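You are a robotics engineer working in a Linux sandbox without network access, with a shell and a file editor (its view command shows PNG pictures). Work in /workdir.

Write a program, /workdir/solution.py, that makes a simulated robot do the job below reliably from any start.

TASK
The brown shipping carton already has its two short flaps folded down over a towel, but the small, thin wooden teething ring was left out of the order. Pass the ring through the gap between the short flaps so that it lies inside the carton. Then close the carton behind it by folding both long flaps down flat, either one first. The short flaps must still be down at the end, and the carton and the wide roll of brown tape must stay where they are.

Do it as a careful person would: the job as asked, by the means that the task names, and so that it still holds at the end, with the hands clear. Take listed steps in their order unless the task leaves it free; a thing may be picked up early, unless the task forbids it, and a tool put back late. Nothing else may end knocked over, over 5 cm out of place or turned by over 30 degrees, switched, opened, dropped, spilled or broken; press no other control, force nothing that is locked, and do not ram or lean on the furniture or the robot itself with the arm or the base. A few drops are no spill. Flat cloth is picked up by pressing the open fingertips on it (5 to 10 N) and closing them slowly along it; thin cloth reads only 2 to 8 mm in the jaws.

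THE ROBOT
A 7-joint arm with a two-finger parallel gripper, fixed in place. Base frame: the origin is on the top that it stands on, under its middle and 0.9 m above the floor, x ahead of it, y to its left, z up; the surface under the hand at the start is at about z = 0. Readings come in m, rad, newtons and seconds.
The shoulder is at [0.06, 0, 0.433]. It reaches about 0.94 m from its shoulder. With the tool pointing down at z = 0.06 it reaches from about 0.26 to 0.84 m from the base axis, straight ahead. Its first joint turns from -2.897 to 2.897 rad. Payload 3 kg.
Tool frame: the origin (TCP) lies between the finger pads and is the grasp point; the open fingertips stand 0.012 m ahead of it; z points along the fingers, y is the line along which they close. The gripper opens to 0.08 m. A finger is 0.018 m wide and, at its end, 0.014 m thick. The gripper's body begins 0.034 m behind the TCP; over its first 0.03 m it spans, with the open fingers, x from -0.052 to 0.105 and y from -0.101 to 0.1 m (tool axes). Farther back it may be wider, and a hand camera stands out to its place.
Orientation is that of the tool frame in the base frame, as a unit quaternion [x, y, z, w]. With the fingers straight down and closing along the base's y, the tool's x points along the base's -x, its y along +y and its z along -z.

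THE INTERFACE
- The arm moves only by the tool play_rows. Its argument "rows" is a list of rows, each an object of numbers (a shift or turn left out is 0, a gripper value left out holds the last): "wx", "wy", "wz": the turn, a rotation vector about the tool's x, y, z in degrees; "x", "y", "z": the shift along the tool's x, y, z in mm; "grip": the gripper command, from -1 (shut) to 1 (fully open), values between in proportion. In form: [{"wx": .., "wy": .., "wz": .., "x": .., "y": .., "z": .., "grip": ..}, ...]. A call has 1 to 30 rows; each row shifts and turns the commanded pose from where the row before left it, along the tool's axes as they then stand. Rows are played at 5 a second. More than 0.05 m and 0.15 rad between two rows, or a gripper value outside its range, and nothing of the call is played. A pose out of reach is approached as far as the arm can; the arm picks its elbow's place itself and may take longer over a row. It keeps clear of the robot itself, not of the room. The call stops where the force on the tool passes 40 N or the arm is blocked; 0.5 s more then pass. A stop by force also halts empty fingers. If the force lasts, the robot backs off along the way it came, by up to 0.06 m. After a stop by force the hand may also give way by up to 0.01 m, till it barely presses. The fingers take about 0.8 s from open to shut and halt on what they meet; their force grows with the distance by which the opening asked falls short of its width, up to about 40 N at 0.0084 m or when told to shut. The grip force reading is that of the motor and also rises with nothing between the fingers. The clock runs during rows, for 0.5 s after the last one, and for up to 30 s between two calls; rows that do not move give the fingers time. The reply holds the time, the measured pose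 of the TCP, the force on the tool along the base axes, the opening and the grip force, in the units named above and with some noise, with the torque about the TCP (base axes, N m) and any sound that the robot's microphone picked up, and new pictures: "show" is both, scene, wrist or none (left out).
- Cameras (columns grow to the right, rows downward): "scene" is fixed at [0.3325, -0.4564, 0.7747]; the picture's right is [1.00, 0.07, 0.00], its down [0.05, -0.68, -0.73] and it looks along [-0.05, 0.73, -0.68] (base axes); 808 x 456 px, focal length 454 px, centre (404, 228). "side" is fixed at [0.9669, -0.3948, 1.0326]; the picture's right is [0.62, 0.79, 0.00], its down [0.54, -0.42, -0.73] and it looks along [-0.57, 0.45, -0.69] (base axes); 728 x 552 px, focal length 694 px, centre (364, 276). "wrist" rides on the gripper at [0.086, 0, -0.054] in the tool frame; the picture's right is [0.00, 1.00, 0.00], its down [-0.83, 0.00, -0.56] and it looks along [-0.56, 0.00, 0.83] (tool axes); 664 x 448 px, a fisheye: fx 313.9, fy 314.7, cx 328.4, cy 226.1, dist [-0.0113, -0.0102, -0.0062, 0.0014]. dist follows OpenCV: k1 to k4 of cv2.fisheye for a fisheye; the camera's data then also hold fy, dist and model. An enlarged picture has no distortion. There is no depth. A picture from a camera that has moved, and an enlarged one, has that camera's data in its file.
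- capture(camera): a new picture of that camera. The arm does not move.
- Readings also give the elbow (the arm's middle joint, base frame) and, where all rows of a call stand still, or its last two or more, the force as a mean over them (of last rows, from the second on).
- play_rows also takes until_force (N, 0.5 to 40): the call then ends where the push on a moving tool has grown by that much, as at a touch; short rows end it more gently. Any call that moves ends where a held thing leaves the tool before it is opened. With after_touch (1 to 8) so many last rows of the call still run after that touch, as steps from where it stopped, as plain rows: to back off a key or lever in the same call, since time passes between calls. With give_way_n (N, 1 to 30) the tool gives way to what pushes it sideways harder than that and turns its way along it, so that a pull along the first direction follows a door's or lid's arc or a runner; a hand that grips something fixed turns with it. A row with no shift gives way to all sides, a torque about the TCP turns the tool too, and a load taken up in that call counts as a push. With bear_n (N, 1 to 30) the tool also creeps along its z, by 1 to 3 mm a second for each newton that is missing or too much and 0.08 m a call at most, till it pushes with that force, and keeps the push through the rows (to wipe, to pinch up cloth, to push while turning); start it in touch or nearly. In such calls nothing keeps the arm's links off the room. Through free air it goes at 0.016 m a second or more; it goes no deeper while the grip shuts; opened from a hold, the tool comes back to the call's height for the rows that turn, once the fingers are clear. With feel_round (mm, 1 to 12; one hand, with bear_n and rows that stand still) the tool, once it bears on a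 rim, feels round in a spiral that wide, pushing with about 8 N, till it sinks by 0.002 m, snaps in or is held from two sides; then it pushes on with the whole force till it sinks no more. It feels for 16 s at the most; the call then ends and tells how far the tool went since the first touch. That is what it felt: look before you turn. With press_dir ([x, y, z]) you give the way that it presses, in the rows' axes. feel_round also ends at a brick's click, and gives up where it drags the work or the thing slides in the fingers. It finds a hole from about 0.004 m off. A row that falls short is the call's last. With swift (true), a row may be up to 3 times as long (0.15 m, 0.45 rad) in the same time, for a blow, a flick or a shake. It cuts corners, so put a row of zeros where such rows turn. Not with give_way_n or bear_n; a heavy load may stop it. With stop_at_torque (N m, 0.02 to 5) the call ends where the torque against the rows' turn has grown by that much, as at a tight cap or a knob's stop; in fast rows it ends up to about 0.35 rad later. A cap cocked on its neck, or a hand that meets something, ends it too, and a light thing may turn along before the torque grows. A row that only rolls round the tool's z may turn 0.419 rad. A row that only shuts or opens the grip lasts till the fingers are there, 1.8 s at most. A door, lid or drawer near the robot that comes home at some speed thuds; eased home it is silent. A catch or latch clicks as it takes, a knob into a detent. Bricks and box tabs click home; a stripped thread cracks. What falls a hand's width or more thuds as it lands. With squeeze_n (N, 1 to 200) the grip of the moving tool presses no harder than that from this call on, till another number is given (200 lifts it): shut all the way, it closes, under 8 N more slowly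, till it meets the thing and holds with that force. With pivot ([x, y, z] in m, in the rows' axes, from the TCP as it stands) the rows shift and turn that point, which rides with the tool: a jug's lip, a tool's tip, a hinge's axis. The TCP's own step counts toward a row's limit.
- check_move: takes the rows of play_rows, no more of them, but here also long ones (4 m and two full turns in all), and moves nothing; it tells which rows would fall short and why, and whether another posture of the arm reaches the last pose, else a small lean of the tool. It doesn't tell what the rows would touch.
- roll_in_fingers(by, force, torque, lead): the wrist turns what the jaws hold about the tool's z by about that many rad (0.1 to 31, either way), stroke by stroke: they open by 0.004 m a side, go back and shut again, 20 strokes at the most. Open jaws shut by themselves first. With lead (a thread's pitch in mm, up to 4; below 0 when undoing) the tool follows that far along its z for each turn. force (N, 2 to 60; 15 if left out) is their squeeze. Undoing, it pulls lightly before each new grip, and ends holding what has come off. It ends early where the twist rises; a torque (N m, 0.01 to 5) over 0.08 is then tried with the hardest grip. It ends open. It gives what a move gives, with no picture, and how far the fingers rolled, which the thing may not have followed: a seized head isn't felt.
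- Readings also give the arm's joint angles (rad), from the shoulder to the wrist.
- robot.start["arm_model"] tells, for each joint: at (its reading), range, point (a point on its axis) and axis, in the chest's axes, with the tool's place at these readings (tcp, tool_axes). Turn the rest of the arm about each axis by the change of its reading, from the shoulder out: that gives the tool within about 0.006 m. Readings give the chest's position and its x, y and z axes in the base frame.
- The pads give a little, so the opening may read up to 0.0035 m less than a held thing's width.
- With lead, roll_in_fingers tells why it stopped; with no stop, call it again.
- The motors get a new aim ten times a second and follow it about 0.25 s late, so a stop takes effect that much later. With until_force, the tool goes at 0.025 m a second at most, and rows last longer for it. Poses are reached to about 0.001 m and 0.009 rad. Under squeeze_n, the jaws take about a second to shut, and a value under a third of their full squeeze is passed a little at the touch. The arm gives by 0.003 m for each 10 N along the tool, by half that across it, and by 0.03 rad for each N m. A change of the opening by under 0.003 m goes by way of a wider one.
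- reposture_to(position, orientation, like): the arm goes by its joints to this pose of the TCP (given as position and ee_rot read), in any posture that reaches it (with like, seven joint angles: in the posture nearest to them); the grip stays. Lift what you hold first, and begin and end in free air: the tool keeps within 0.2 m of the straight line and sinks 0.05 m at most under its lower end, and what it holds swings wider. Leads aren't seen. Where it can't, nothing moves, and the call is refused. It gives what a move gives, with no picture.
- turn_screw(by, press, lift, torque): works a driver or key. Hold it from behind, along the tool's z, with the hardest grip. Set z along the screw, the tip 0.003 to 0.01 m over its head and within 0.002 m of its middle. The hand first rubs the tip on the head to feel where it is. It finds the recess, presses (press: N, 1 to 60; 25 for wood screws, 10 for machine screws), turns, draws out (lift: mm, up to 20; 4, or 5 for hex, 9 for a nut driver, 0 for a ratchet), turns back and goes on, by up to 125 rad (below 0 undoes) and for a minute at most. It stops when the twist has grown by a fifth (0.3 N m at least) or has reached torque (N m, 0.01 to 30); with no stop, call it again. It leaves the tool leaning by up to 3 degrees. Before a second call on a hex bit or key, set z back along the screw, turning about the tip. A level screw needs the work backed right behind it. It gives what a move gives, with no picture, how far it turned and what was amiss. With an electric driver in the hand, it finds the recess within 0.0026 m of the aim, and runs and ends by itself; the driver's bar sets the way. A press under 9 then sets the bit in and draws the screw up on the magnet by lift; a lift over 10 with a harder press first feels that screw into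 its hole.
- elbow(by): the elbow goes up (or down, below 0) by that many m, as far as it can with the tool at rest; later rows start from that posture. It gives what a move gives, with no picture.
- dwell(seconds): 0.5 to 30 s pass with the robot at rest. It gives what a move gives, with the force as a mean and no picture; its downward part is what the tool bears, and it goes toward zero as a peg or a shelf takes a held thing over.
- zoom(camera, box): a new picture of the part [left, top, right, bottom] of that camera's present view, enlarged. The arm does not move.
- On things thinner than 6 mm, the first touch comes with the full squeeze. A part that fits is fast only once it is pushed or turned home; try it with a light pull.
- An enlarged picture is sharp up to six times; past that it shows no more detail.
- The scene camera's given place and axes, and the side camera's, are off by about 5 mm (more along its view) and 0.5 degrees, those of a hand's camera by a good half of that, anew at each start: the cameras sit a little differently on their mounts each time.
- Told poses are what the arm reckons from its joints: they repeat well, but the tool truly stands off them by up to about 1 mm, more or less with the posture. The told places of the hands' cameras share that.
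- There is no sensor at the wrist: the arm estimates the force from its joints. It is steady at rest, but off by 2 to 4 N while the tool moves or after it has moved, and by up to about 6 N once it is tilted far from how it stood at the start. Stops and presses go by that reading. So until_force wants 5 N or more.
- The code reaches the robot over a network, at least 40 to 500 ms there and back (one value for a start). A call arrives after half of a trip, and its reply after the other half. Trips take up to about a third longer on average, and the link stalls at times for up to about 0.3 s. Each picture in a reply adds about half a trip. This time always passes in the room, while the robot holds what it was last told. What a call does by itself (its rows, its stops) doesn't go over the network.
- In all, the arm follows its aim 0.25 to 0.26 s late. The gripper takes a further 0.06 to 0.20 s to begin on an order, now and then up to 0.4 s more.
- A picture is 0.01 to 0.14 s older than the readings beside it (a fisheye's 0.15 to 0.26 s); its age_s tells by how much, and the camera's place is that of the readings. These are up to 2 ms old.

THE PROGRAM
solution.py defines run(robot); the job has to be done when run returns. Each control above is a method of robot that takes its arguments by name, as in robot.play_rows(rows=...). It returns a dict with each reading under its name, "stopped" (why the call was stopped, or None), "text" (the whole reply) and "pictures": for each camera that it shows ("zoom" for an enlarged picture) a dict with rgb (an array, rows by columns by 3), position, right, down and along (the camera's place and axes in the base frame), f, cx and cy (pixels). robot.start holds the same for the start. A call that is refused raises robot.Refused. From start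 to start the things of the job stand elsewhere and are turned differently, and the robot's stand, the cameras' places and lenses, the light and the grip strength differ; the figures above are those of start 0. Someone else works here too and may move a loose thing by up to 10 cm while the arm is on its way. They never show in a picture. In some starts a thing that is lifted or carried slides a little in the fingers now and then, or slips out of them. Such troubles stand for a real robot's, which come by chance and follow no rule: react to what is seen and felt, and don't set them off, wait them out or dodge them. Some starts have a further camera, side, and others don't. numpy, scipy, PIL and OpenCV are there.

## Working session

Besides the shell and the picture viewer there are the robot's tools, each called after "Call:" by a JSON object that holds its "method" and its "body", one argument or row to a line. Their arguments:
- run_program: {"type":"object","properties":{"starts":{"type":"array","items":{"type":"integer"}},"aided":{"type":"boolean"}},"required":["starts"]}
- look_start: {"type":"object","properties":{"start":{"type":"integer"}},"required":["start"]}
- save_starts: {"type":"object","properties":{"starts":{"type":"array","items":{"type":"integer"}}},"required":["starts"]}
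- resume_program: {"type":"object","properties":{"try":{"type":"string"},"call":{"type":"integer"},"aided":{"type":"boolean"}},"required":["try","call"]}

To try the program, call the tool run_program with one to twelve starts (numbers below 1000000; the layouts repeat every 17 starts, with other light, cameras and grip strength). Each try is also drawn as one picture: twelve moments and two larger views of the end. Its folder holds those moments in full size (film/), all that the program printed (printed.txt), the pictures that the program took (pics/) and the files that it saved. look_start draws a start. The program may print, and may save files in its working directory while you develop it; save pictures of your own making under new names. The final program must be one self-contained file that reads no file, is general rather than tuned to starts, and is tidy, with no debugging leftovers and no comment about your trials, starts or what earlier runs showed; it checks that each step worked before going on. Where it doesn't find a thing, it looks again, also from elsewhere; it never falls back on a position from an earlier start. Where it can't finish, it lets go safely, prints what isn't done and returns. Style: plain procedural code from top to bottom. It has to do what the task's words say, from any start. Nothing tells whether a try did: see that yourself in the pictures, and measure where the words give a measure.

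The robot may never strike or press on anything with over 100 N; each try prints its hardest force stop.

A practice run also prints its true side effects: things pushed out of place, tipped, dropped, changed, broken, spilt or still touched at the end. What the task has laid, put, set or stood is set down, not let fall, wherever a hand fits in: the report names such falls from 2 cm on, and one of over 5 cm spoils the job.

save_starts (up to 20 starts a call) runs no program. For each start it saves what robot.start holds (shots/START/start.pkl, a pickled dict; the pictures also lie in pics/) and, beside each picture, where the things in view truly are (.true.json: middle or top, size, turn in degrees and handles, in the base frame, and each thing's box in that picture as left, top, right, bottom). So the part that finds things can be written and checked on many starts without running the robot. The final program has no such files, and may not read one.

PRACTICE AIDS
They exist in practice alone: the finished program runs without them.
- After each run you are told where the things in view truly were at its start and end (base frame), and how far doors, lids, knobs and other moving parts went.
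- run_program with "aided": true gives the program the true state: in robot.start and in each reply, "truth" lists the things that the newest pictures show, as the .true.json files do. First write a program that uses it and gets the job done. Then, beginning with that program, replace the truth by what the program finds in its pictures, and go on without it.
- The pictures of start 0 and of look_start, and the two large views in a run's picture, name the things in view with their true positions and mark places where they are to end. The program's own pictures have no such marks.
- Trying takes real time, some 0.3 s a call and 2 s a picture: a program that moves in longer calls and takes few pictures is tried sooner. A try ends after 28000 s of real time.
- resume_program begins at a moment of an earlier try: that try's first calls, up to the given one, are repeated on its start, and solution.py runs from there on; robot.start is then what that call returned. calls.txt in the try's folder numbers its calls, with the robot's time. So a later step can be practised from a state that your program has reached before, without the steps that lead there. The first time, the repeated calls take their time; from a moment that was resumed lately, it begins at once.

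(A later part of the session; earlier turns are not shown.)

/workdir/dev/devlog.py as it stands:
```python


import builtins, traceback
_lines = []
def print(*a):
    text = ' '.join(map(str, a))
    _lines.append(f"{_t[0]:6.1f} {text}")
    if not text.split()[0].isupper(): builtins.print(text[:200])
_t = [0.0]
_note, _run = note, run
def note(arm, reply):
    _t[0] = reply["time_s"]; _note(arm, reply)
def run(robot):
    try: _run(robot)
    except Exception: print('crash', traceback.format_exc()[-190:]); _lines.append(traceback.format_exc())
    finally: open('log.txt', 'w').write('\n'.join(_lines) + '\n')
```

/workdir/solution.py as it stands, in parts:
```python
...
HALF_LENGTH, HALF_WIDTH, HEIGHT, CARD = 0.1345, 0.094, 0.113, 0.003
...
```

```bash
cd /workdir/dev; cat build.sh; awk 'length>100{print FILENAME": "FNR": "$0}' p*.py; cat /workdir/solution.py
```

```text
#!/bin/sh
# usage: build.sh dev|final
cd /workdir/dev
cat p0_head.py p1_see.py p2_plan.py p3_move.py p4_job.py > see.py
if [ "$1" = final ]; then grep -v '# DEBUG' see.py > ../solution.py
else cat see.py devlog.py $2 > ../solution.py; fi
python3 -m py_compile ../solution.py && wc -l ../solution.py
p1_see.py: 123:                   ([u, -v, HEIGHT], [u, v, HEIGHT]), ([u, -v, 0], [u, v, 0]), ([-u, v, 0], [u, v, 0]),
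p1_see.py: 186:     return np.flatnonzero(use), out[use], weight @ offsets / weight.sum(1), (drop * near).sum(1) > 12
p2_plan.py: 103:     print("PLAN", [(round(np.degrees(yaws[k] - carton[2])), int(sides[k]), round(np.degrees(leans[k])), float(swivels[s]), round(rooms[s, k] * 1000)) for s, k in best[:3] if scores[s, k] > -1], np.round(postures[best[0]], 2))  # DEBUG
p4_job.py: 20:     print("SURVEY", None if carton is None else np.round([*carton[:2], *np.degrees(carton[2:])], 4), np.round(arm['mount'] * 1000, 1))  # DEBUG
p4_job.py: 40:     print("FOLLOW", np.round([*fitted[:2], np.degrees(fitted[2])], 4), outline_fits(view, fitted))  # DEBUG
p4_job.py: 62:     print("SEEN", np.round(seen, 4), round(score, 2), np.round(arm["now"]["joint angles"], 2))  # DEBUG
p4_job.py: 139:     print("DOWN", arm["now"]["position"], arm["now"]["stopped"], arm["now"]["force"], arm["now"]["opening"])  # DEBUG
"""Put the teething ring into the carton, then fold both long flaps down.

Lengths are in metres and angles in radians, in the robot's base frame.
A carton is the array [x, y, yaw, left flap angle, right flap angle]. Its own axes
are u along its length and away from the robot, v to the left of that, and z.
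A flap is shut at 0. A step that goes wrong raises RuntimeError.
"""
import cv2
import numpy as np
from scipy.ndimage import gaussian_filter1d, map_coordinates, minimum_filter1d
from scipy.spatial import cKDTree
from scipy.spatial.transform import Rotation

UP = np.array([0.0, 0.0, 1.0])

# Sizes of the carton, the towel and the ring.
HALF_LENGTH, HALF_WIDTH, HEIGHT, CARD = 0.1345, 0.094, 0.113, 0.003
HALF_GAP, TOWEL_TOP = 0.042, 0.060
HINGE_V, HINGE_Z, FLAP_LENGTH, FLAP_HALF_WIDTH = 0.093, 0.1153, 0.092, 0.131
RING_RADIUS, RING_TUBE = 0.025, 0.005

# The robot's mounting plate and its post, each as (middle, axes as rows, half sizes).
STAND = [([-0.025, 0.04, 0.05], np.eye(3), [0.175, 0.17, 0.05]),
         ([-0.15, 0.15, 0.5], np.eye(3), [0.025, 0.025, 0.4])]

# Balls (x, y, z, radius) in the tool's axes that cover the hand, and the fingers set for the ring.
HAND = np.array(
    [(x, y, z, 0.021) for x in (-0.012, 0.012) for y in np.linspace(-0.082, 0.082, 7)
     for z in (-0.054, -0.08)]
    + [(0, 0, z, 0.047) for z in (-0.11, -0.14, -0.17, -0.2, -0.24)]
    + [(x, y, -0.056, 0.023) for x in (-0.03, 0.05, 0.086) for y in (-0.012, 0.012)])
FINGERS = np.array([(0, y * s, z, r) for s in (1, -1)
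                    for y, z, r in ((0.025, 0.003, 0.01), (0.031, -0.02, 0.014))])

FINGERTIP, FINGER_HALF_WIDTH = 0.012, 0.009

TRAVEL_HEIGHT = 0.30                    # clear of the standing flaps
LEAST_ROOM, AMPLE_ROOM = 0.004, 0.028   # between the arm and the things near the ring
RING_SEEN, RING_PARTLY_SEEN = 0.5, 0.4  # scores of search_ring
FLAP_SHUT = np.radians(7)


# ---------------------------------------------------------------- pictures

def prepare(picture):
    """A picture with white-balanced maps of each pixel's brightness and warmth of colour."""
    rgb = cv2.GaussianBlur(picture["rgb"].astype(np.float32), (0, 0), 0.7)
    pixels = rgb[::4, ::4].reshape(-1, 3)
    low, high = pixels.min(1), pixels.max(1)
    grey = pixels[(low > 0.68 * high) & (high < 250) & (low > 40)]
    if len(grey) > 50:
        rgb *= 200 / np.median(grey[grey.sum(1) >= np.median(grey.sum(1))], 0)
    warm = rgb[..., 0] - rgb[..., 2]
    return dict(picture, warm=warm, light=rgb.mean(2),
                tint=warm / (rgb[..., 0] + rgb[..., 2] + 30))


def remount(view, error):
    """The view with its camera shifted (three numbers) and turned (three) along its own axes."""
    axes = np.array([view["right"], view["down"], view["along"]])
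    right, down, along = Rotation.from_rotvec(error[3:]).as_matrix().T @ axes
    return dict(view, position=view["position"] + error[:3] @ axes,
                right=right, down=down, along=along)


def project(view, points):
    """Pixels of points; those behind the camera or outside the lens land far off."""
    d = points - view["position"]
    x, y, z = d @ view["right"], d @ view["down"], d @ view["along"]
    r = np.hypot(x, y) + 1e-9
    angle = np.arctan2(r, z)
    if view.get("model") == "fisheye":
        bent = angle * np.polyval([*view["dist"][::-1], 1], angle ** 2)
    else:
        bent = np.tan(np.minimum(angle, 1.2))
    scale = np.where(angle < 1.0, bent, 1e3) / r
    return np.stack([view["cx"] + view["f"] * x * scale,
                     view["cy"] + view.get("fy", view["f"]) * y * scale], -1)


def sample(view, name, points):
    """The named map where the points appear, NaN where they are out of view."""
    at = project(view, points)
    return map_coordinates(view[name], [at[..., 1], at[..., 0]], order=1, cval=np.nan)


def brown(view, points):
    """1 where a point appears card- or wood-coloured, 0 where not, NaN if unseen."""
    return np.clip((sample(view, "tint", points) - 0.12) / 0.14, 0, 1)


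def level_grid(centre, reach, step, height):
    ticks = np.arange(-reach, reach + step / 2, step)
    x, y = np.meshgrid(centre[0] + ticks, centre[1] + ticks)
    return np.stack([x, y, np.full_like(x, height)], -1)


def unit(vectors):
    return vectors / np.linalg.norm(vectors, axis=-1, keepdims=True)


# -------------------------------------------------------------- the carton

def carton_axes(carton):
    c, s = np.cos(carton[2]), np.sin(carton[2])
    return np.array([[c, s, 0], [-s, c, 0], [0, 0, 1]])


def on_carton(carton, point):
    """From the carton's own axes to the base frame."""
    return np.asarray(point) @ carton_axes(carton) + [carton[0], carton[1], 0]


def in_carton(carton, point):
    """From the base frame to the carton's own axes."""
    return (np.asarray(point) - [carton[0], carton[1], 0]) @ carton_axes(carton).T


def carton_boxes(carton):
    """Walls, flaps and (last) the towel, each as (middle, axes as rows, half sizes)."""
    half, level, parts = CARD / 2, np.eye(3), []
    for side, angle in zip((1, -1), carton[3:]):
        along = np.array([0, -side * np.cos(angle), np.sin(angle)])
        parts += [
            ([0, side * (HALF_WIDTH - half), HEIGHT / 2], level, [HALF_LENGTH, half, HEIGHT / 2]),
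            ([side * (HALF_LENGTH - half), 0, HEIGHT / 2], level, [half, HALF_WIDTH, HEIGHT / 2]),
            ([side * (HALF_LENGTH + HALF_GAP) / 2, 0, HEIGHT - half], level,
             [(HALF_LENGTH - HALF_GAP) / 2, HALF_WIDTH, half]),
            ([0, side * HINGE_V, HINGE_Z] + along * FLAP_LENGTH / 2,
             np.array([level[0], along, np.cross(level[0], along)]),
             [FLAP_HALF_WIDTH, FLAP_LENGTH / 2, half])]
    parts.append(([0, 0, TOWEL_TOP / 2], level, [0.119, 0.088, TOWEL_TOP / 2]))
    return [(on_carton(carton, middle), axes @ carton_axes(carton), np.array(size))
            for middle, axes, size in parts]


def ray_depths(eye, points, boxes):
    """Where the rays from the eye (0) through the points (1) enter each box."""
    depths = []
    for middle, axes, size in boxes:
        start, way = axes @ (eye - middle), (points - eye) @ axes.T + 1e-12
        a, b = (-size - start) / way, (size - start) / way
        enter, leave = np.minimum(a, b).max(-1), np.maximum(a, b).min(-1)
        depths.append(np.where((enter < leave) & (leave > 0), enter, np.inf))
    return np.array(depths)


def shows_card(view, carton, points):
    """Whether the camera should see card in the direction of each point."""
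    depths = ray_depths(view["position"], points, carton_boxes(carton))
    return depths[:-1].min(0) < depths[-1]


def carton_edges(carton):
    """Points along the edges that can border on something other than card, and their directions."""
    lines = []
    for a, angle in zip((1, -1), carton[3:]):
        u, v = a * HALF_LENGTH, a * HALF_WIDTH
        hinge = np.array([0, a * HINGE_V, HINGE_Z])
        rim = hinge + FLAP_LENGTH * np.array([0, -a * np.cos(angle), np.sin(angle)])
        wide = np.array([FLAP_HALF_WIDTH, 0, 0])
        lines += [([a * HALF_GAP, -v, HEIGHT], [a * HALF_GAP, v, HEIGHT]),
                  ([u, -v, HEIGHT], [u, v, HEIGHT]), ([u, -v, 0], [u, v, 0]), ([-u, v, 0], [u, v, 0]),
                  ([u, v, 0], [u, v, HEIGHT]), ([u, -v, 0], [u, -v, HEIGHT]),
                  ([-u, v, HEIGHT], [u, v, HEIGHT]), (rim - wide, rim + wide),
                  (hinge - wide, rim - wide), (hinge + wide, rim + wide)]
    lines = on_carton(carton, np.array(lines, float))
    spans = lines[:, 1] - lines[:, 0]
    shares = np.linspace(0.06, 0.94, 20)
    points = lines[:, :1] + shares[:, None] * spans[:, None]
    return points.reshape(-1, 3), np.repeat(spans, len(shares), 0)


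def search_carton(views):
    """Rough places of an open carton, the likeliest first."""
    step, reach = 0.01, 1.1
    planes = []
    for height in (0.02, HEIGHT, 0.19):
        grid = level_grid((0, 0), reach, step, height)
        planes.append(sum(np.nan_to_num(2 * brown(view, grid) - 1) for view in views))
    patch = level_grid((0, 0), 0.22, step, 0)
    yaws = np.radians(np.arange(0, 180, 5))
    scores = []
    for yaw in yaws:
        u, v, _ = np.abs(np.moveaxis(in_carton([0, 0, yaw], patch), -1, 0))
        outside = np.maximum(u - HALF_LENGTH, v - HALF_WIDTH)
        beyond_ends = (u > HALF_LENGTH + 0.01) & (u < HALF_LENGTH + 0.06) & (v < HALF_WIDTH + 0.02)
        shapes = [((outside < 0) & (outside > -0.03), (outside > 0.01) & (outside < 0.05)),
                  ((outside < 0) & (u > HALF_GAP), beyond_ends),
                  ((u < HALF_LENGTH) & (np.abs(v - 0.108) < 0.008), beyond_ends & (v > 0.08))]
        scores.append(sum(
            cv2.filter2D(plane, -1, card / card.sum() - 0.7 * free / free.sum())
            for plane, (card, free) in zip(planes, shapes)))
    scores = np.array(scores)
    radius = np.hypot(grid[..., 0], grid[..., 1])
    scores[:, (radius < 0.3) | (radius > 0.88)] = -np.inf
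    found, best = [], scores.max()
    for _ in range(3):
        k, row, column = np.unravel_index(scores.argmax(), scores.shape)
        x, y, _ = grid[row, column]
        backwards = x * np.cos(yaws[k]) + y * np.sin(yaws[k]) < 0
        if scores.max() >= best - 0.3 * abs(best):
            found.append(np.array([x, y, yaws[k] + np.pi * backwards, 1.75, 1.75]))
        scores[:, np.linalg.norm(grid - grid[row, column], axis=-1) < 0.2] = -np.inf
    return found


def match_edges(view, carton, reach):
    """Look across each outline point for the step from card to no card.

    Returns the indices of the edge points on an outline, their outward directions,
    how far out the step lies, and whether it is a clear one.
    """
    points, spans = carton_edges(carton)
    out = unit(np.cross(spans, points - view["position"]))
    plus, minus = (shows_card(view, carton, points + d * out) for d in (0.004, -0.004))
    out[plus] *= -1
    offsets = np.arange(-reach - 0.002, reach + 0.00201, 0.0005)
    profile = sample(view, "warm", points[:, None] + offsets[:, None] * out[:, None])
    use = (plus != minus) & np.isfinite(profile).all(1)
    drop = gaussian_filter1d(-profile[use], 1.5, axis=1, order=1)[:, 3:-3]
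    offsets = offsets[3:-3]
    peak = (drop * (1 - 0.4 * (offsets / reach) ** 2)).argmax(1)
    near = np.abs(np.arange(len(offsets)) - peak[:, None]) <= 2
    weight = np.maximum(drop, 1e-6) ** 2 * near
    return np.flatnonzero(use), out[use], weight @ offsets / weight.sum(1), (drop * near).sum(1) > 12


def scan_flaps(views, carton):
    """The carton with each long flap at the angle that explains the pictures best."""
    carton = carton.copy()
    points = level_grid(carton, 0.3, 0.006, HEIGHT).reshape(-1, 3)
    seen = [np.nan_to_num(2 * brown(view, points) - 1) for view in views]
    angles = np.radians(np.arange(0, 166, 5))
    for flap in (3, 4, 3):
        scores = []
        for angle in angles:
            carton[flap] = angle
            scores.append(sum(colour[shows_card(view, carton, points)].sum()
                              for view, colour in zip(views, seen)))
        carton[flap] = angles[np.argmax(scores)]
    return carton


def edge_equations(view, carton, reach):
    """Each outline point's miss, its slopes by carton and camera mount, and if it is clear."""
    index, out, miss, clear = match_edges(view, carton, reach)
    points = carton_edges(carton)[0][index]
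    by_carton = [((carton_edges(carton + d)[0][index] - points) * out).sum(1) / 1e-4
                 for d in 1e-4 * np.eye(5)]
    axes = np.array([view["right"], view["down"], view["along"]])
    by_mount = [-out @ axes.T, np.cross(out, points - view["position"]) @ axes.T]
    return miss, np.column_stack(by_carton + by_mount), clear


def fit_edges(views, carton, reaches, free):
    """Lay the carton's outline on the pictures'; gives the carton and the camera's mount error.

    Of the carton's five numbers and the mount's six, the first `free` may change.
    """
    numbers = np.concatenate([carton, np.zeros(6)])
    damping = np.diag([0.1, 0.1, 0.02, 0.01, 0.01, 0.4, 0.4, 0.4, 1.5, 1.5, 1.5][:free]) ** 2
    for reach in reaches:
        miss, slopes, clear = map(np.concatenate, zip(
            *(edge_equations(remount(view, numbers[5:]), numbers[:5], reach) for view in views)))
        slopes, change = slopes[:, :free], np.zeros(free)
        pull = damping @ np.concatenate([np.zeros(5), numbers[5:]])[:free]  # keeps the error small
        for _ in range(8):
            weighted = slopes.T * clear / (1 + ((miss - slopes @ change) / (reach / 4)) ** 2)
            change = np.linalg.solve(weighted @ slopes + damping, weighted @ miss - pull)
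        numbers[:free] += change
    return numbers[:5], numbers[5:]


def outline_fits(view, carton):
    _, _, miss, clear = match_edges(view, carton, 0.007)
    good = clear & (np.abs(miss) < 0.004)
    return good.sum() > 25 and good.mean() > 0.55


def fit_carton(views, guess):
    """The carton (None if its outline does not fit) and the mount error that two views show."""
    carton, _ = fit_edges(views, guess, (0.025, 0.015, 0.01), 3)
    carton = scan_flaps(views, carton)
    carton, error = fit_edges(views, carton, (0.016, 0.012, 0.008, 0.005, 0.005), 11)
    fits = all(outline_fits(remount(view, error), carton) for view in views)
    return (carton, error) if fits else (None, np.zeros(6))


# ---------------------------------------------------------------- the ring

def search_ring(view, centre, reach, height):
    """The most ring-like place on a level plane: its score (1 at best) and the point.

    A ring shows by its colour or, where it lies on card, by its two round edges.
< truncated lines 311-431 >
...] - radii)[:, :-len(FINGERS)].min(1) - floor
    return np.minimum(gaps.min(1), heights)


def approach_room(model, joints, grasps, axes, start, obstacles):
    """The least room, from each posture, over the last `start` metres along the fingers."""
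    room = np.full(len(joints), AMPLE_ROOM)
    for back in np.arange(start, -0.001, -0.025):
        joints, reached = follow(model, joints, grasps - back * axes[..., 2], axes, 3)
        around = room_around(model, joints, obstacles, grasps[:, 2] - FINGERTIP)
        room = np.minimum(room, np.where(reached, around, -0.1))
    return room


def grasp_point(ring, axes, side):
    """The TCP's place when the fingers straddle the ring's wall."""
    return ring - RING_RADIUS * np.asarray(side)[..., None] * axes[..., 1] - 0.008 * axes[..., 2]


def rank_grasps(model, carton, ring, obstacles):
    """The best few ways to take the ring, by the room that they leave even if the elbow strays.

    Each is the tool's axes, the side along the tool's y that the ring will stand
    out to, and the posture from which the approach begins.
    """
    yaws, sides, leans = (choice.ravel() for choice in np.meshgrid(
        carton[2] + np.radians(np.arange(0, 360, 15)), (1, -1),
        np.radians([0, 7, -7, 14, -14, 21, -21])))
    axes = tool_axes(yaws, leans)
    grasps = grasp_point(ring, axes, sides)
    places = grasps - TRAVEL_HEIGHT * axes[..., 2]
    swivels = np.linspace(-1.0, 1.0, 9)
    postures = np.array([follow(model, usual_posture(model, places, axes, s), places, axes, 15)[0]
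                         for s in swivels])
    rooms = np.array([approach_room(model, joints, grasps, axes, TRAVEL_HEIGHT, obstacles)
                      for joints in postures])
    scores = ((rooms + minimum_filter1d(rooms, 3, axis=0)) / 2 - 0.03 * np.abs(leans)
              - 0.008 * np.abs(swivels)[:, None] - 0.001 * np.abs(postures[..., 6] + np.pi / 2))
    # With the upper arm upright the shoulder is singular, so no swivel is asked of it.
    upright = (np.abs(postures[..., 1]) < 0.1) & (swivels != 0)[:, None]
    scores[upright | (rooms < LEAST_ROOM)] = -np.inf
    best = [(scores[:, k].argmax(), k) for k in np.argsort(-scores.max(0))[:4]]
    return [(axes[k], sides[k], postures[s, k]) for s, k in best if np.isfinite(scores[s, k])]


# ------------------------------------------------------ moving and looking
# `arm` holds the robot, its latest readings ("now") and what is known of the hand.

def tool_pose(arm):
    return np.array(arm["now"]["position"]), Rotation.from_quat(arm["now"]["ee_rot"]).as_matrix()


def holding(arm):
    return 0.005 < arm["now"]["opening"] < 0.019 and arm["now"]["gripper_force"] > 5


def note(arm, reply):
    """Keep the readings of a call that was meant to run to its end."""
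    arm["now"] = reply
    if reply["stopped"]:
        raise RuntimeError(f"the arm was stopped: {reply['stopped']}")


def rows_along(arm, way, axes, step):
    """Rows that take the tool through the points of a way while it settles on these axes."""
    place, held = tool_pose(arm)
    shifts = []
    for goal in way:
        count = max(1, int(np.ceil(np.linalg.norm(goal - place) / step)))
        shifts += [1000 * (goal - place) / count] * count
        place = goal
    turn = Rotation.from_matrix(held.T @ axes).as_rotvec() / len(shifts)
    rows = []
    for shift in shifts:
        numbers = map(float, [*shift @ held, *np.degrees(turn)])
        rows.append(dict(zip(("x", "y", "z", "wx", "wy", "wz"), numbers)))
        held = held @ Rotation.from_rotvec(turn).as_matrix()
    return rows


def move(arm, way, axes, step=0.025):
    """Go through the points of a way and come to rest."""
    rows = rows_along(arm, way, axes, step) + [{"x": 0.0}] * 3
    for first in range(0, len(rows), 30):
        note(arm, arm["robot"].play_rows(rows=rows[first:first + 30]))


def feel(arm, way, axes, step):
    """Go through the points of a short way, but no farther than to a light touch."""
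    arm["now"] = arm["robot"].play_rows(rows=rows_along(arm, way, axes, step)[:30], until_force=5.5)
    return tool_pose(arm)[0]


def set_opening(arm, width):
    note(arm, arm["robot"].play_rows(rows=[{"grip": width / 0.04 - 1}]))


def rise(arm):
    """Draw the hand back along its fingers to where it is free to travel."""
    place, axes = tool_pose(arm)
    if place[2] < TRAVEL_HEIGHT - 0.04:
        move(arm, [place + axes[:, 2] * (TRAVEL_HEIGHT - place[2]) / axes[2, 2]], axes)


def travel(arm, place, axes, posture=None):
    """Rise, then go above everything to a pose and come to rest there."""
    rise(arm)
    if posture is None:
        posture = usual_posture(arm["model"], place, axes)
    try:
        note(arm, arm["robot"].reposture_to(
            position=place.tolist(), orientation=Rotation.from_matrix(axes).as_quat().tolist(),
            like=posture.tolist()))
    except arm["robot"].Refused as refusal:
        raise RuntimeError(f"a pose cannot be reached: {refusal}")
    note(arm, arm["robot"].dwell(seconds=0.5))


def look(arm):
    """A wrist picture, corrected for how the camera really sits on the hand."""
    picture = arm["robot"].capture(camera="wrist")["pictures"]["wrist"]
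    return remount(prepare(picture), arm["mount"])


def look_from_afar(arm):
    """New pictures of the cameras that are fixed in the room."""
    return [prepare(arm["robot"].capture(camera=name)["pictures"][name])
            for name in arm["robot"].start["pictures"] if name != "wrist"]


def look_around(arm):
    """Pictures of the whole table, from a hand that swings over it."""
    views = []
    for bearing in np.radians([100, 60, 20, -20]):
        place = 0.42 * np.array([np.cos(bearing), np.sin(bearing), 1.0])
        travel(arm, place, tool_axes(bearing + np.pi))
        views.append(look(arm))
    return views + look_from_afar(arm)


# ----------------------------------------------------------------- the job

def across(carton):
    """Tool axes that put the hand's width along the carton and the camera on its right."""
    return tool_axes(carton[2] - np.pi / 2)


def survey(arm, guess):
    """Look at the carton from its near end and from its right; gives it (or None) and the views."""
    poses = [(on_carton(guess, [-0.04, 0, 0.35]), tool_axes(guess[2] + np.pi)),
             (on_carton(guess, [0, -0.04, 0.35]), across(guess))]
    poses.sort(key=lambda pose: -pose[1][:, 0] @ tool_pose(arm)[1][:, 0])
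    arm["mount"], views = np.zeros(6), []
    for place, axes in poses:
        travel(arm, place, axes)
        views.append(look(arm))
    carton, arm["mount"] = fit_carton(views, guess)
    if carton is None:
        carton, arm["mount"] = fit_carton(views, search_carton(views)[0])
    return carton, [remount(view, arm["mount"]) for view in views]


def find_carton(arm, guesses):
    """The carton and two close views of it, trying the guesses first."""
    for attempt in range(2):
        for guess in guesses if attempt == 0 else search_carton(look_around(arm)):
            carton, views = survey(arm, guess)
            if carton is not None and np.linalg.norm(carton[:2] - guess[:2]) > 0.05:
                carton, views = survey(arm, carton)
            if carton is not None:
                return carton, views
    raise RuntimeError("the carton was not found")


def follow_carton(arm, carton):
    """The carton's place, brought up to date by one more look."""
    view = look(arm)
    fitted, _ = fit_edges([view], carton, (0.01, 0.006, 0.005), 3)
    if not outline_fits(view, fitted) or np.linalg.norm(fitted[:2] - carton[:2]) > 0.01:
        raise RuntimeError("the carton is no longer where it was")
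    return fitted


def find_ring(arm, carton, views):
    """Where the ring lies: by the views at hand, else by new ones."""
    ring = spot_ring(views, carton)
    if ring is None:
        ring = spot_ring(look_from_afar(arm), carton)
    if ring is None:
        ring = spot_ring(look_around(arm), carton)
    if ring is None:
        raise RuntimeError("the ring was not found")
    return ring


def close_in(arm, ring, axes, side, back):
    """Check that the ring still lies there, then stop `back` short of the grasp point it gives."""
    score, seen = search_ring(look(arm), ring, 0.02, ring[2])
    if score < RING_PARTLY_SEEN or np.linalg.norm(seen - ring) > 0.008:
        raise RuntimeError("the ring is no longer where it was")
    grasp = grasp_point(seen, axes, side)
    move(arm, [grasp - back * axes[:, 2]], axes)
    return grasp


def poise_over_ring(arm, carton, ring):
    """Look closely at the ring and what is near it, and get set for a grasp that has room."""
    axes = tool_axes(np.arctan2(ring[1], ring[0]) - np.pi / 2)
    travel(arm, ring * [1, 1, 0] + 0.04 * axes[:, 0] + 0.33 * UP, axes)
    view = look(arm)
    score, ring = search_ring(view, ring, 0.13, ring[2])
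    if score < RING_SEEN:
        raise RuntimeError("the ring is no longer where it was")
    obstacles = map_obstacles(view, carton, ring)
    set_opening(arm, 0.036)
    for axes, side, posture in rank_grasps(arm["model"], carton, ring, obstacles):
        travel(arm, grasp_point(ring, axes, side) - TRAVEL_HEIGHT * axes[:, 2], axes, posture)
        grasp = close_in(arm, ring, axes, side, 0.1)
        joints = np.array([arm["now"]["joint angles"]])
        room = approach_room(arm["model"], joints, grasp[None], axes[None], 0.1, obstacles)
        if room[0] > LEAST_ROOM:
            return ring, axes, side, posture
    raise RuntimeError("the hand has no room to take the ring")


def pick_ring(arm, carton, ring):
    """Take the ring by its wall, one finger through it, watching it on the way down."""
    ring, axes, side, posture = poise_over_ring(arm, carton, ring)
    close_in(arm, ring, axes, side, 0.03)
    aim = close_in(arm, ring, axes, side, 0.007)
    grasp = feel(arm, [aim + 0.005 * axes[:, 2]], axes, 0.001)
    if (aim - grasp) @ axes[:, 2] > 0.0045:
        raise RuntimeError("the fingers did not get down beside the ring")
    arm.update(side=side, taken_at=(grasp, axes, posture))
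    move(arm, [grasp - 0.001 * axes[:, 2]], axes)  # lets the fingertips close without scraping
    set_opening(arm, 0.0)
    if not holding(arm):
        set_opening(arm, 0.036)
        raise RuntimeError("the fingers missed the ring")


def put_back(arm):
    """Set the ring down where it was taken, if it is still held, and lift the hand clear."""
    if holding(arm):
        grasp, axes, posture = arm["taken_at"]
        travel(arm, grasp - TRAVEL_HEIGHT * axes[:, 2], axes, posture)
        move(arm, [grasp - 0.025 * axes[:, 2]], axes)
        feel(arm, [grasp - 0.001 * axes[:, 2]], axes, 0.001)
        set_opening(arm, 0.03)
    rise(arm)


def insert_ring(arm, carton):
    """Pass the held ring between the short flaps and lay it on the towel."""
    # Along u, ring and outer finger share the gap; along v, the camera needs room.
    aside, inward = 0.0175 * arm["side"], 0.026
    travel(arm, on_carton(carton, [aside, 0, TRAVEL_HEIGHT]), across(carton))
    for way in ([[aside, inward, 0.25], [aside, inward, 0.16]], [[aside, inward, 0.135]]):
        carton = follow_carton(arm, carton)
        move(arm, on_carton(carton, way), across(carton))
    if not holding(arm):
        raise RuntimeError("the ring slipped from the fingers")
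    axes = across(carton)
    way = [[aside, inward, 0.106], [0, inward, 0.100], [0, inward, 0.088]]
    height = feel(arm, on_carton(carton, way), axes, 0.004)[2]
    if height > 0.096:
        put_back(arm)
        raise RuntimeError("the ring did not pass the gap")
    feel(arm, on_carton(carton, [[0, inward, 0.076]]), axes, 0.001)
    set_opening(arm, 0.024)
    rise(arm)


def pack_ring(arm, carton, views):
    """Go on until the ring is seen inside the carton; gives the carton as last seen."""
    for tries_left in range(6, -1, -1):
        ring = None if holding(arm) else find_ring(arm, carton, views)
        if ring is not None and TOWEL_TOP < ring[2] < HEIGHT:
            return carton
        if tries_left == 0:
            raise RuntimeError("too many tries went wrong")
        try:
            if ring is not None:
                pick_ring(arm, carton, ring)
            insert_ring(arm, carton)
        except RuntimeError as setback:
            print(f"Looking again, because {setback}.")
            arm["now"] = arm["robot"].dwell(seconds=1.0)
        carton, views = find_carton(arm, [carton])


def behind_flap(carton, side, angle):
    """The TCP's place when the shut fingers touch the outside of a long flap at this angle."""
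    lever = 0.07
    outward = -np.cos(angle) * (FLAP_LENGTH if angle > np.pi / 2 else lever)
    v = HINGE_V + outward + FINGER_HALF_WIDTH + 0.002 * np.sin(angle)
    z = HINGE_Z + lever * np.sin(angle) + FINGERTIP + 0.002 * np.cos(angle)
    return on_carton(carton, [0, side * v, z])


def fold_flap(arm, carton, side, angle):
    """Push a long flap over from outside, along its arc, and press it lightly flat."""
    if angle > np.radians(135):
        raise RuntimeError("a long flap hangs too far out to be pushed over")
    axes = across(carton)
    arc = [behind_flap(carton, side, a)
           for a in np.linspace(angle + np.radians(15), np.radians(4), 18)]
    travel(arm, arc[0] * [1, 1, 0] + TRAVEL_HEIGHT * UP, axes)
    follow_carton(arm, carton)
    move(arm, arc, axes)
    feel(arm, [arc[-1] - 0.01 * UP], axes, 0.001)
    rise(arm)


def close_carton(arm, carton):
    """Fold the long flaps until both are seen to lie flat."""
    set_opening(arm, 0.0)
    for _ in range(4):
        try:
            for flap, side in ((4, -1), (3, 1)):
                if carton[flap] > FLAP_SHUT:
                    fold_flap(arm, carton, side, carton[flap])
                    carton[flap] = 0.0
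        except RuntimeError as setback:
            print(f"Looking again, because {setback}.")
        carton, _ = find_carton(arm, [carton])
        if max(carton[3:]) <= FLAP_SHUT:
            return
    raise RuntimeError("a long flap does not stay down")


def run(robot):
    arm = {"robot": robot, "now": robot.start, "mount": np.zeros(6),
           "model": dict(robot.start["arm_model"], chest=robot.start["chest position"])}
    to_do = ["the ring is not seen inside the carton", "the long flaps are not both folded down"]
    try:
        first_views = [prepare(picture) for picture in robot.start["pictures"].values()]
        carton, views = find_carton(arm, search_carton(first_views))
        carton = pack_ring(arm, carton, views)
        to_do.pop(0)
        close_carton(arm, carton)
        print("Done: the ring is in the carton and both long flaps are down.")
    except (RuntimeError, robot.Refused) as trouble:
        print(f"Not done: {' and '.join(to_do)}, because {trouble}.")
        try:
            put_back(arm)
        except (RuntimeError, robot.Refused) as further:
            print(f"The hand could not be cleared, because {further}.")
```

```bash
cd /workdir/dev && python3 - <<'E'
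s=open('p1_see.py').read()
a='''                  ([u, -v, HEIGHT], [u, v, HEIGHT]), ([u, -v, 0], [u, v, 0]), ([-u, v, 0], [u, v, 0]),
                  ([u, v, 0], [u, v, HEIGHT]), ([u, -v, 0], [u, -v, HEIGHT]),
'''
b='''                  ([u, -v, HEIGHT], [u, v, HEIGHT]),
                  ([u, -v, 0], [u, v, 0]), ([-u, v, 0], [u, v, 0]),
                  ([u, v, 0], [u, v, HEIGHT]), ([u, -v, 0], [u, -v, HEIGHT]),
'''
assert a in s
s=s.replace(a,b)
a='''    return np.flatnonzero(use), out[use], weight @ offsets / weight.sum(1), (drop * near).sum(1) > 12
'''
b='''    clear = (drop * near).sum(1) > 12
    return np.flatnonzero(use), out[use], weight @ offsets / weight.sum(1), clear
'''
assert a in s
s=s.replace(a,b)
open('p1_see.py','w').write(s)
E
./build.sh final; awk 'length>100{print FILENAME": "FNR": "$0}' ../solution.py; sed -n 305,440p ../solution.py
```

```text
765 ../solution.py
        return cv2.filter2D(image, -1, zone * weight / zone.sum())

    seen = brown(view, grid)
    colour = (mean(np.nan_to_num(seen), np.abs(radius - RING_RADIUS) < 0.003)
              - mean(np.nan_to_num(seen, nan=1.0), radius < 0.012)
              - mean(np.nan_to_num(seen, nan=0.5), (radius > 0.037) & (radius < 0.046)))

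    slopes = [np.nan_to_num(along_x + 1j * along_y) for along_y, along_x in
              (np.gradient(sample(view, name, grid), step) for name in ("light", "warm"))]
    grain = sum(s ** 2 for s in slopes) / (sum(np.abs(s) ** 2 for s in slopes) + 1300 ** 2)
    rims = np.abs(np.abs(radius - RING_RADIUS) - RING_TUBE) < 0.002
    edges = mean(grain.real, rims, np.cos(2 * angle)) + mean(grain.imag, rims, np.sin(2 * angle))

    score = np.maximum(colour, edges - 0.15) + 0.05 * edges
    score[np.linalg.norm(grid[..., :2] - centre[:2], axis=-1) > reach] = -1
    best = np.unravel_index(score.argmax(), score.shape)
    return score[best], grid[best]


def spot_ring(views, carton):
    """Where the ring lies, be it on the table, on a short flap or on the towel; else None."""
    found = [(RING_SEEN, None)]
    for view in views:
        for level, centre, reach in ((0.0, np.zeros(2), 0.9), (HEIGHT, carton, 0.15),
                                     (TOWEL_TOP, carton, 0.12)):
            score, ring = search_ring(view, centre, reach, level + RING_TUBE)
            u, v, _ = np.abs(in_carton(carton, ring))
            within = u < HALF_LENGTH and v < HALF_WIDTH
            borne = {0.0: not within, HEIGHT: within and u > HALF_GAP - 0.005, TOWEL_TOP: within}
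            hidden = ray_depths(view["position"], ring[None], carton_boxes(carton)).min() < 0.9
            if borne[level] and not hidden:
                found.append((score, ring))
    return max(found, key=lambda candidate: candidate[0])[1]


def map_obstacles(view, carton, ring):
    """A tree of points filling the carton, the robot's stand and coloured things by the ring."""
    points = []
    for middle, axes, size in carton_boxes(carton) + STAND:
        ticks = [np.linspace(-half, half, 2 + int(half / 0.004)) for half in size]
        points.append(middle + np.stack(np.meshgrid(*ticks), -1).reshape(-1, 3) @ axes)
    grid = level_grid(ring, 0.25, 0.003, 0.045)
    tint = np.nan_to_num(sample(view, "tint", grid))
    ring_box = (ring, np.eye(3), np.array([0.036, 0.036, 0.01]))
    depths = ray_depths(view["position"], grid, carton_boxes(carton) + [ring_box])
    known = np.isfinite(depths.min(0))
    for coloured, top in ((tint > 0.2, 0.05), (tint < -0.2, 0.2)):  # tape is low, a bin is tall
        solid = cv2.morphologyEx(np.uint8(coloured & ~known), cv2.MORPH_OPEN, np.ones((3, 3))) > 0
        points += [grid[solid] * [1, 1, 0] + z * UP for z in np.arange(top, 0, -0.02)]
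    points = np.concatenate(points)
    return cKDTree(points[points[:, 2] > ring[2]])


# ------------------------------------------------------ choosing the grasp

def tool_axes(yaw, lean=0.0):
    """Tool axes as columns: fingers down and x toward yaw, then leant about the tool's y."""
    angles = np.stack(np.broadcast_arrays(yaw, np.pi, lean), -1)
    return Rotation.from_euler("ZXY", angles).as_matrix()


def usual_posture(model, place, axes, swivel=0.0):
    """Joint angles near those that bring the tool to a place with the elbow up."""
    bearing = np.arctan2(place[..., 1], place[..., 0] - model["point"][0][0])
    yaw = np.arctan2(axes[..., 1, 0], axes[..., 0, 0])
    middle = np.mean(model["range"][6])
    roll = middle + (bearing - yaw - middle) % (2 * np.pi) - np.pi
    return np.stack(np.broadcast_arrays(bearing + swivel, 0.2, -swivel, 2.0, 0.0, 0.9, roll), -1)


def arm_frames(model, joints):
    """The TCP, the tool's axes, and every joint's point and axis, for rows of joint angles."""
    turn = np.tile(np.eye(3), (len(joints), 1, 1))
    shift = np.tile(model["chest"], (len(joints), 1))
    points, spins = [], []
    for point, axis, change in zip(np.array(model["point"]), unit(np.array(model["axis"])),
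                                   (joints - model["at"]).T):
        points.append(turn @ point + shift)
        spins.append(turn @ axis)
        turn = turn @ Rotation.from_rotvec(np.outer(change, axis)).as_matrix()
        shift = points[-1] - turn @ point
    return (turn @ model["tcp"] + shift, turn @ np.transpose(model["tool_axes"]),
            np.stack(points, 1), np.stack(spins, 1))


def follow(model, joints, places, axes, rounds):
    """The joint angles with which the arm would arrive at these poses, and whether it can."""
    for _ in range(rounds):
        tcp, held, points, spins = arm_frames(model, joints)
        turn = Rotation.from_matrix(axes @ held.swapaxes(1, 2)).as_rotvec()
        miss = np.concatenate([places - tcp, turn], 1)
        slopes = np.concatenate([np.cross(spins, tcp[:, None] - points), spins], 2)
        normal = slopes.swapaxes(1, 2) @ slopes + 1e-4 * np.eye(6)
        change = (slopes @ np.linalg.solve(normal, miss[..., None]))[..., 0]
        joints = joints + change / np.maximum(1, np.abs(change).max(1, keepdims=True) / 0.2)
    low, high = np.transpose(model["range"])
    in_range = ((joints > low + 0.08) & (joints < high - 0.08)).all(1)
    return joints, in_range & (np.linalg.norm(miss, axis=1) < 0.003)


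def room_around(model, joints, obstacles, floor):
    """How near the arm and the hand come to an obstacle or the floor in each posture."""
    tcp, axes, points, spins = arm_frames(model, joints)
    wrist, forearm, sideways = points[:, 4], spins[:, 4], spins[:, 5]
    links = [wrist, wrist + 0.085 * sideways, wrist - 0.065 * forearm + 0.08 * sideways,
             wrist - 0.13 * forearm + 0.07 * sideways, wrist - 0.2 * forearm + 0.03 * sideways,
             wrist - 0.26 * forearm, points[:, 3], points[:, 2]]
    balls = np.vstack([HAND, FINGERS])
    centres = np.concatenate(
        [np.stack(links, 1), tcp[:, None] + balls[:, :3] @ axes.swapaxes(1, 2)], 1)
    radii = np.concatenate([[0.055, 0.05, 0.04, 0.04, 0.05, 0.06, 0.1, 0.1], balls[:, 3]])
    gaps = np.array([obstacles.query(centres[:, k], distance_upper_bound=radius + AMPLE_ROOM)[0]
                     for k, radius in enumerate(radii)]).T - radii
    heights = (centres[..., 2] - radii)[:, :-len(FINGERS)].min(1) - floor
    return np.minimum(gaps.min(1), heights)


def approach_room(model, joints, grasps, axes, start, obstacles):
    """The least room, from each posture, over the last `start` metres along the fingers."""
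    room = np.full(len(joints), AMPLE_ROOM)
    for back in np.arange(start, -0.001, -0.025):
        joints, reached = follow(model, joints, grasps - back * axes[..., 2], axes, 3)
        around = room_around(model, joints, obstacles, grasps[:, 2] - FINGERTIP)
        room = np.minimum(room, np.where(reached, around, -0.1))
    return room


def grasp_point(ring, axes, side):
    """The TCP's place when the fingers straddle the ring's wall."""
    return ring - RING_RADIUS * np.asarray(side)[..., None] * axes[..., 1] - 0.008 * axes[..., 2]


def rank_grasps(model, carton, ring, obstacles):
    """The best few ways to take the ring, by the room that they leave even if the elbow strays.

    Each is the tool's axes, the side along the tool's y that the ring will stand
```

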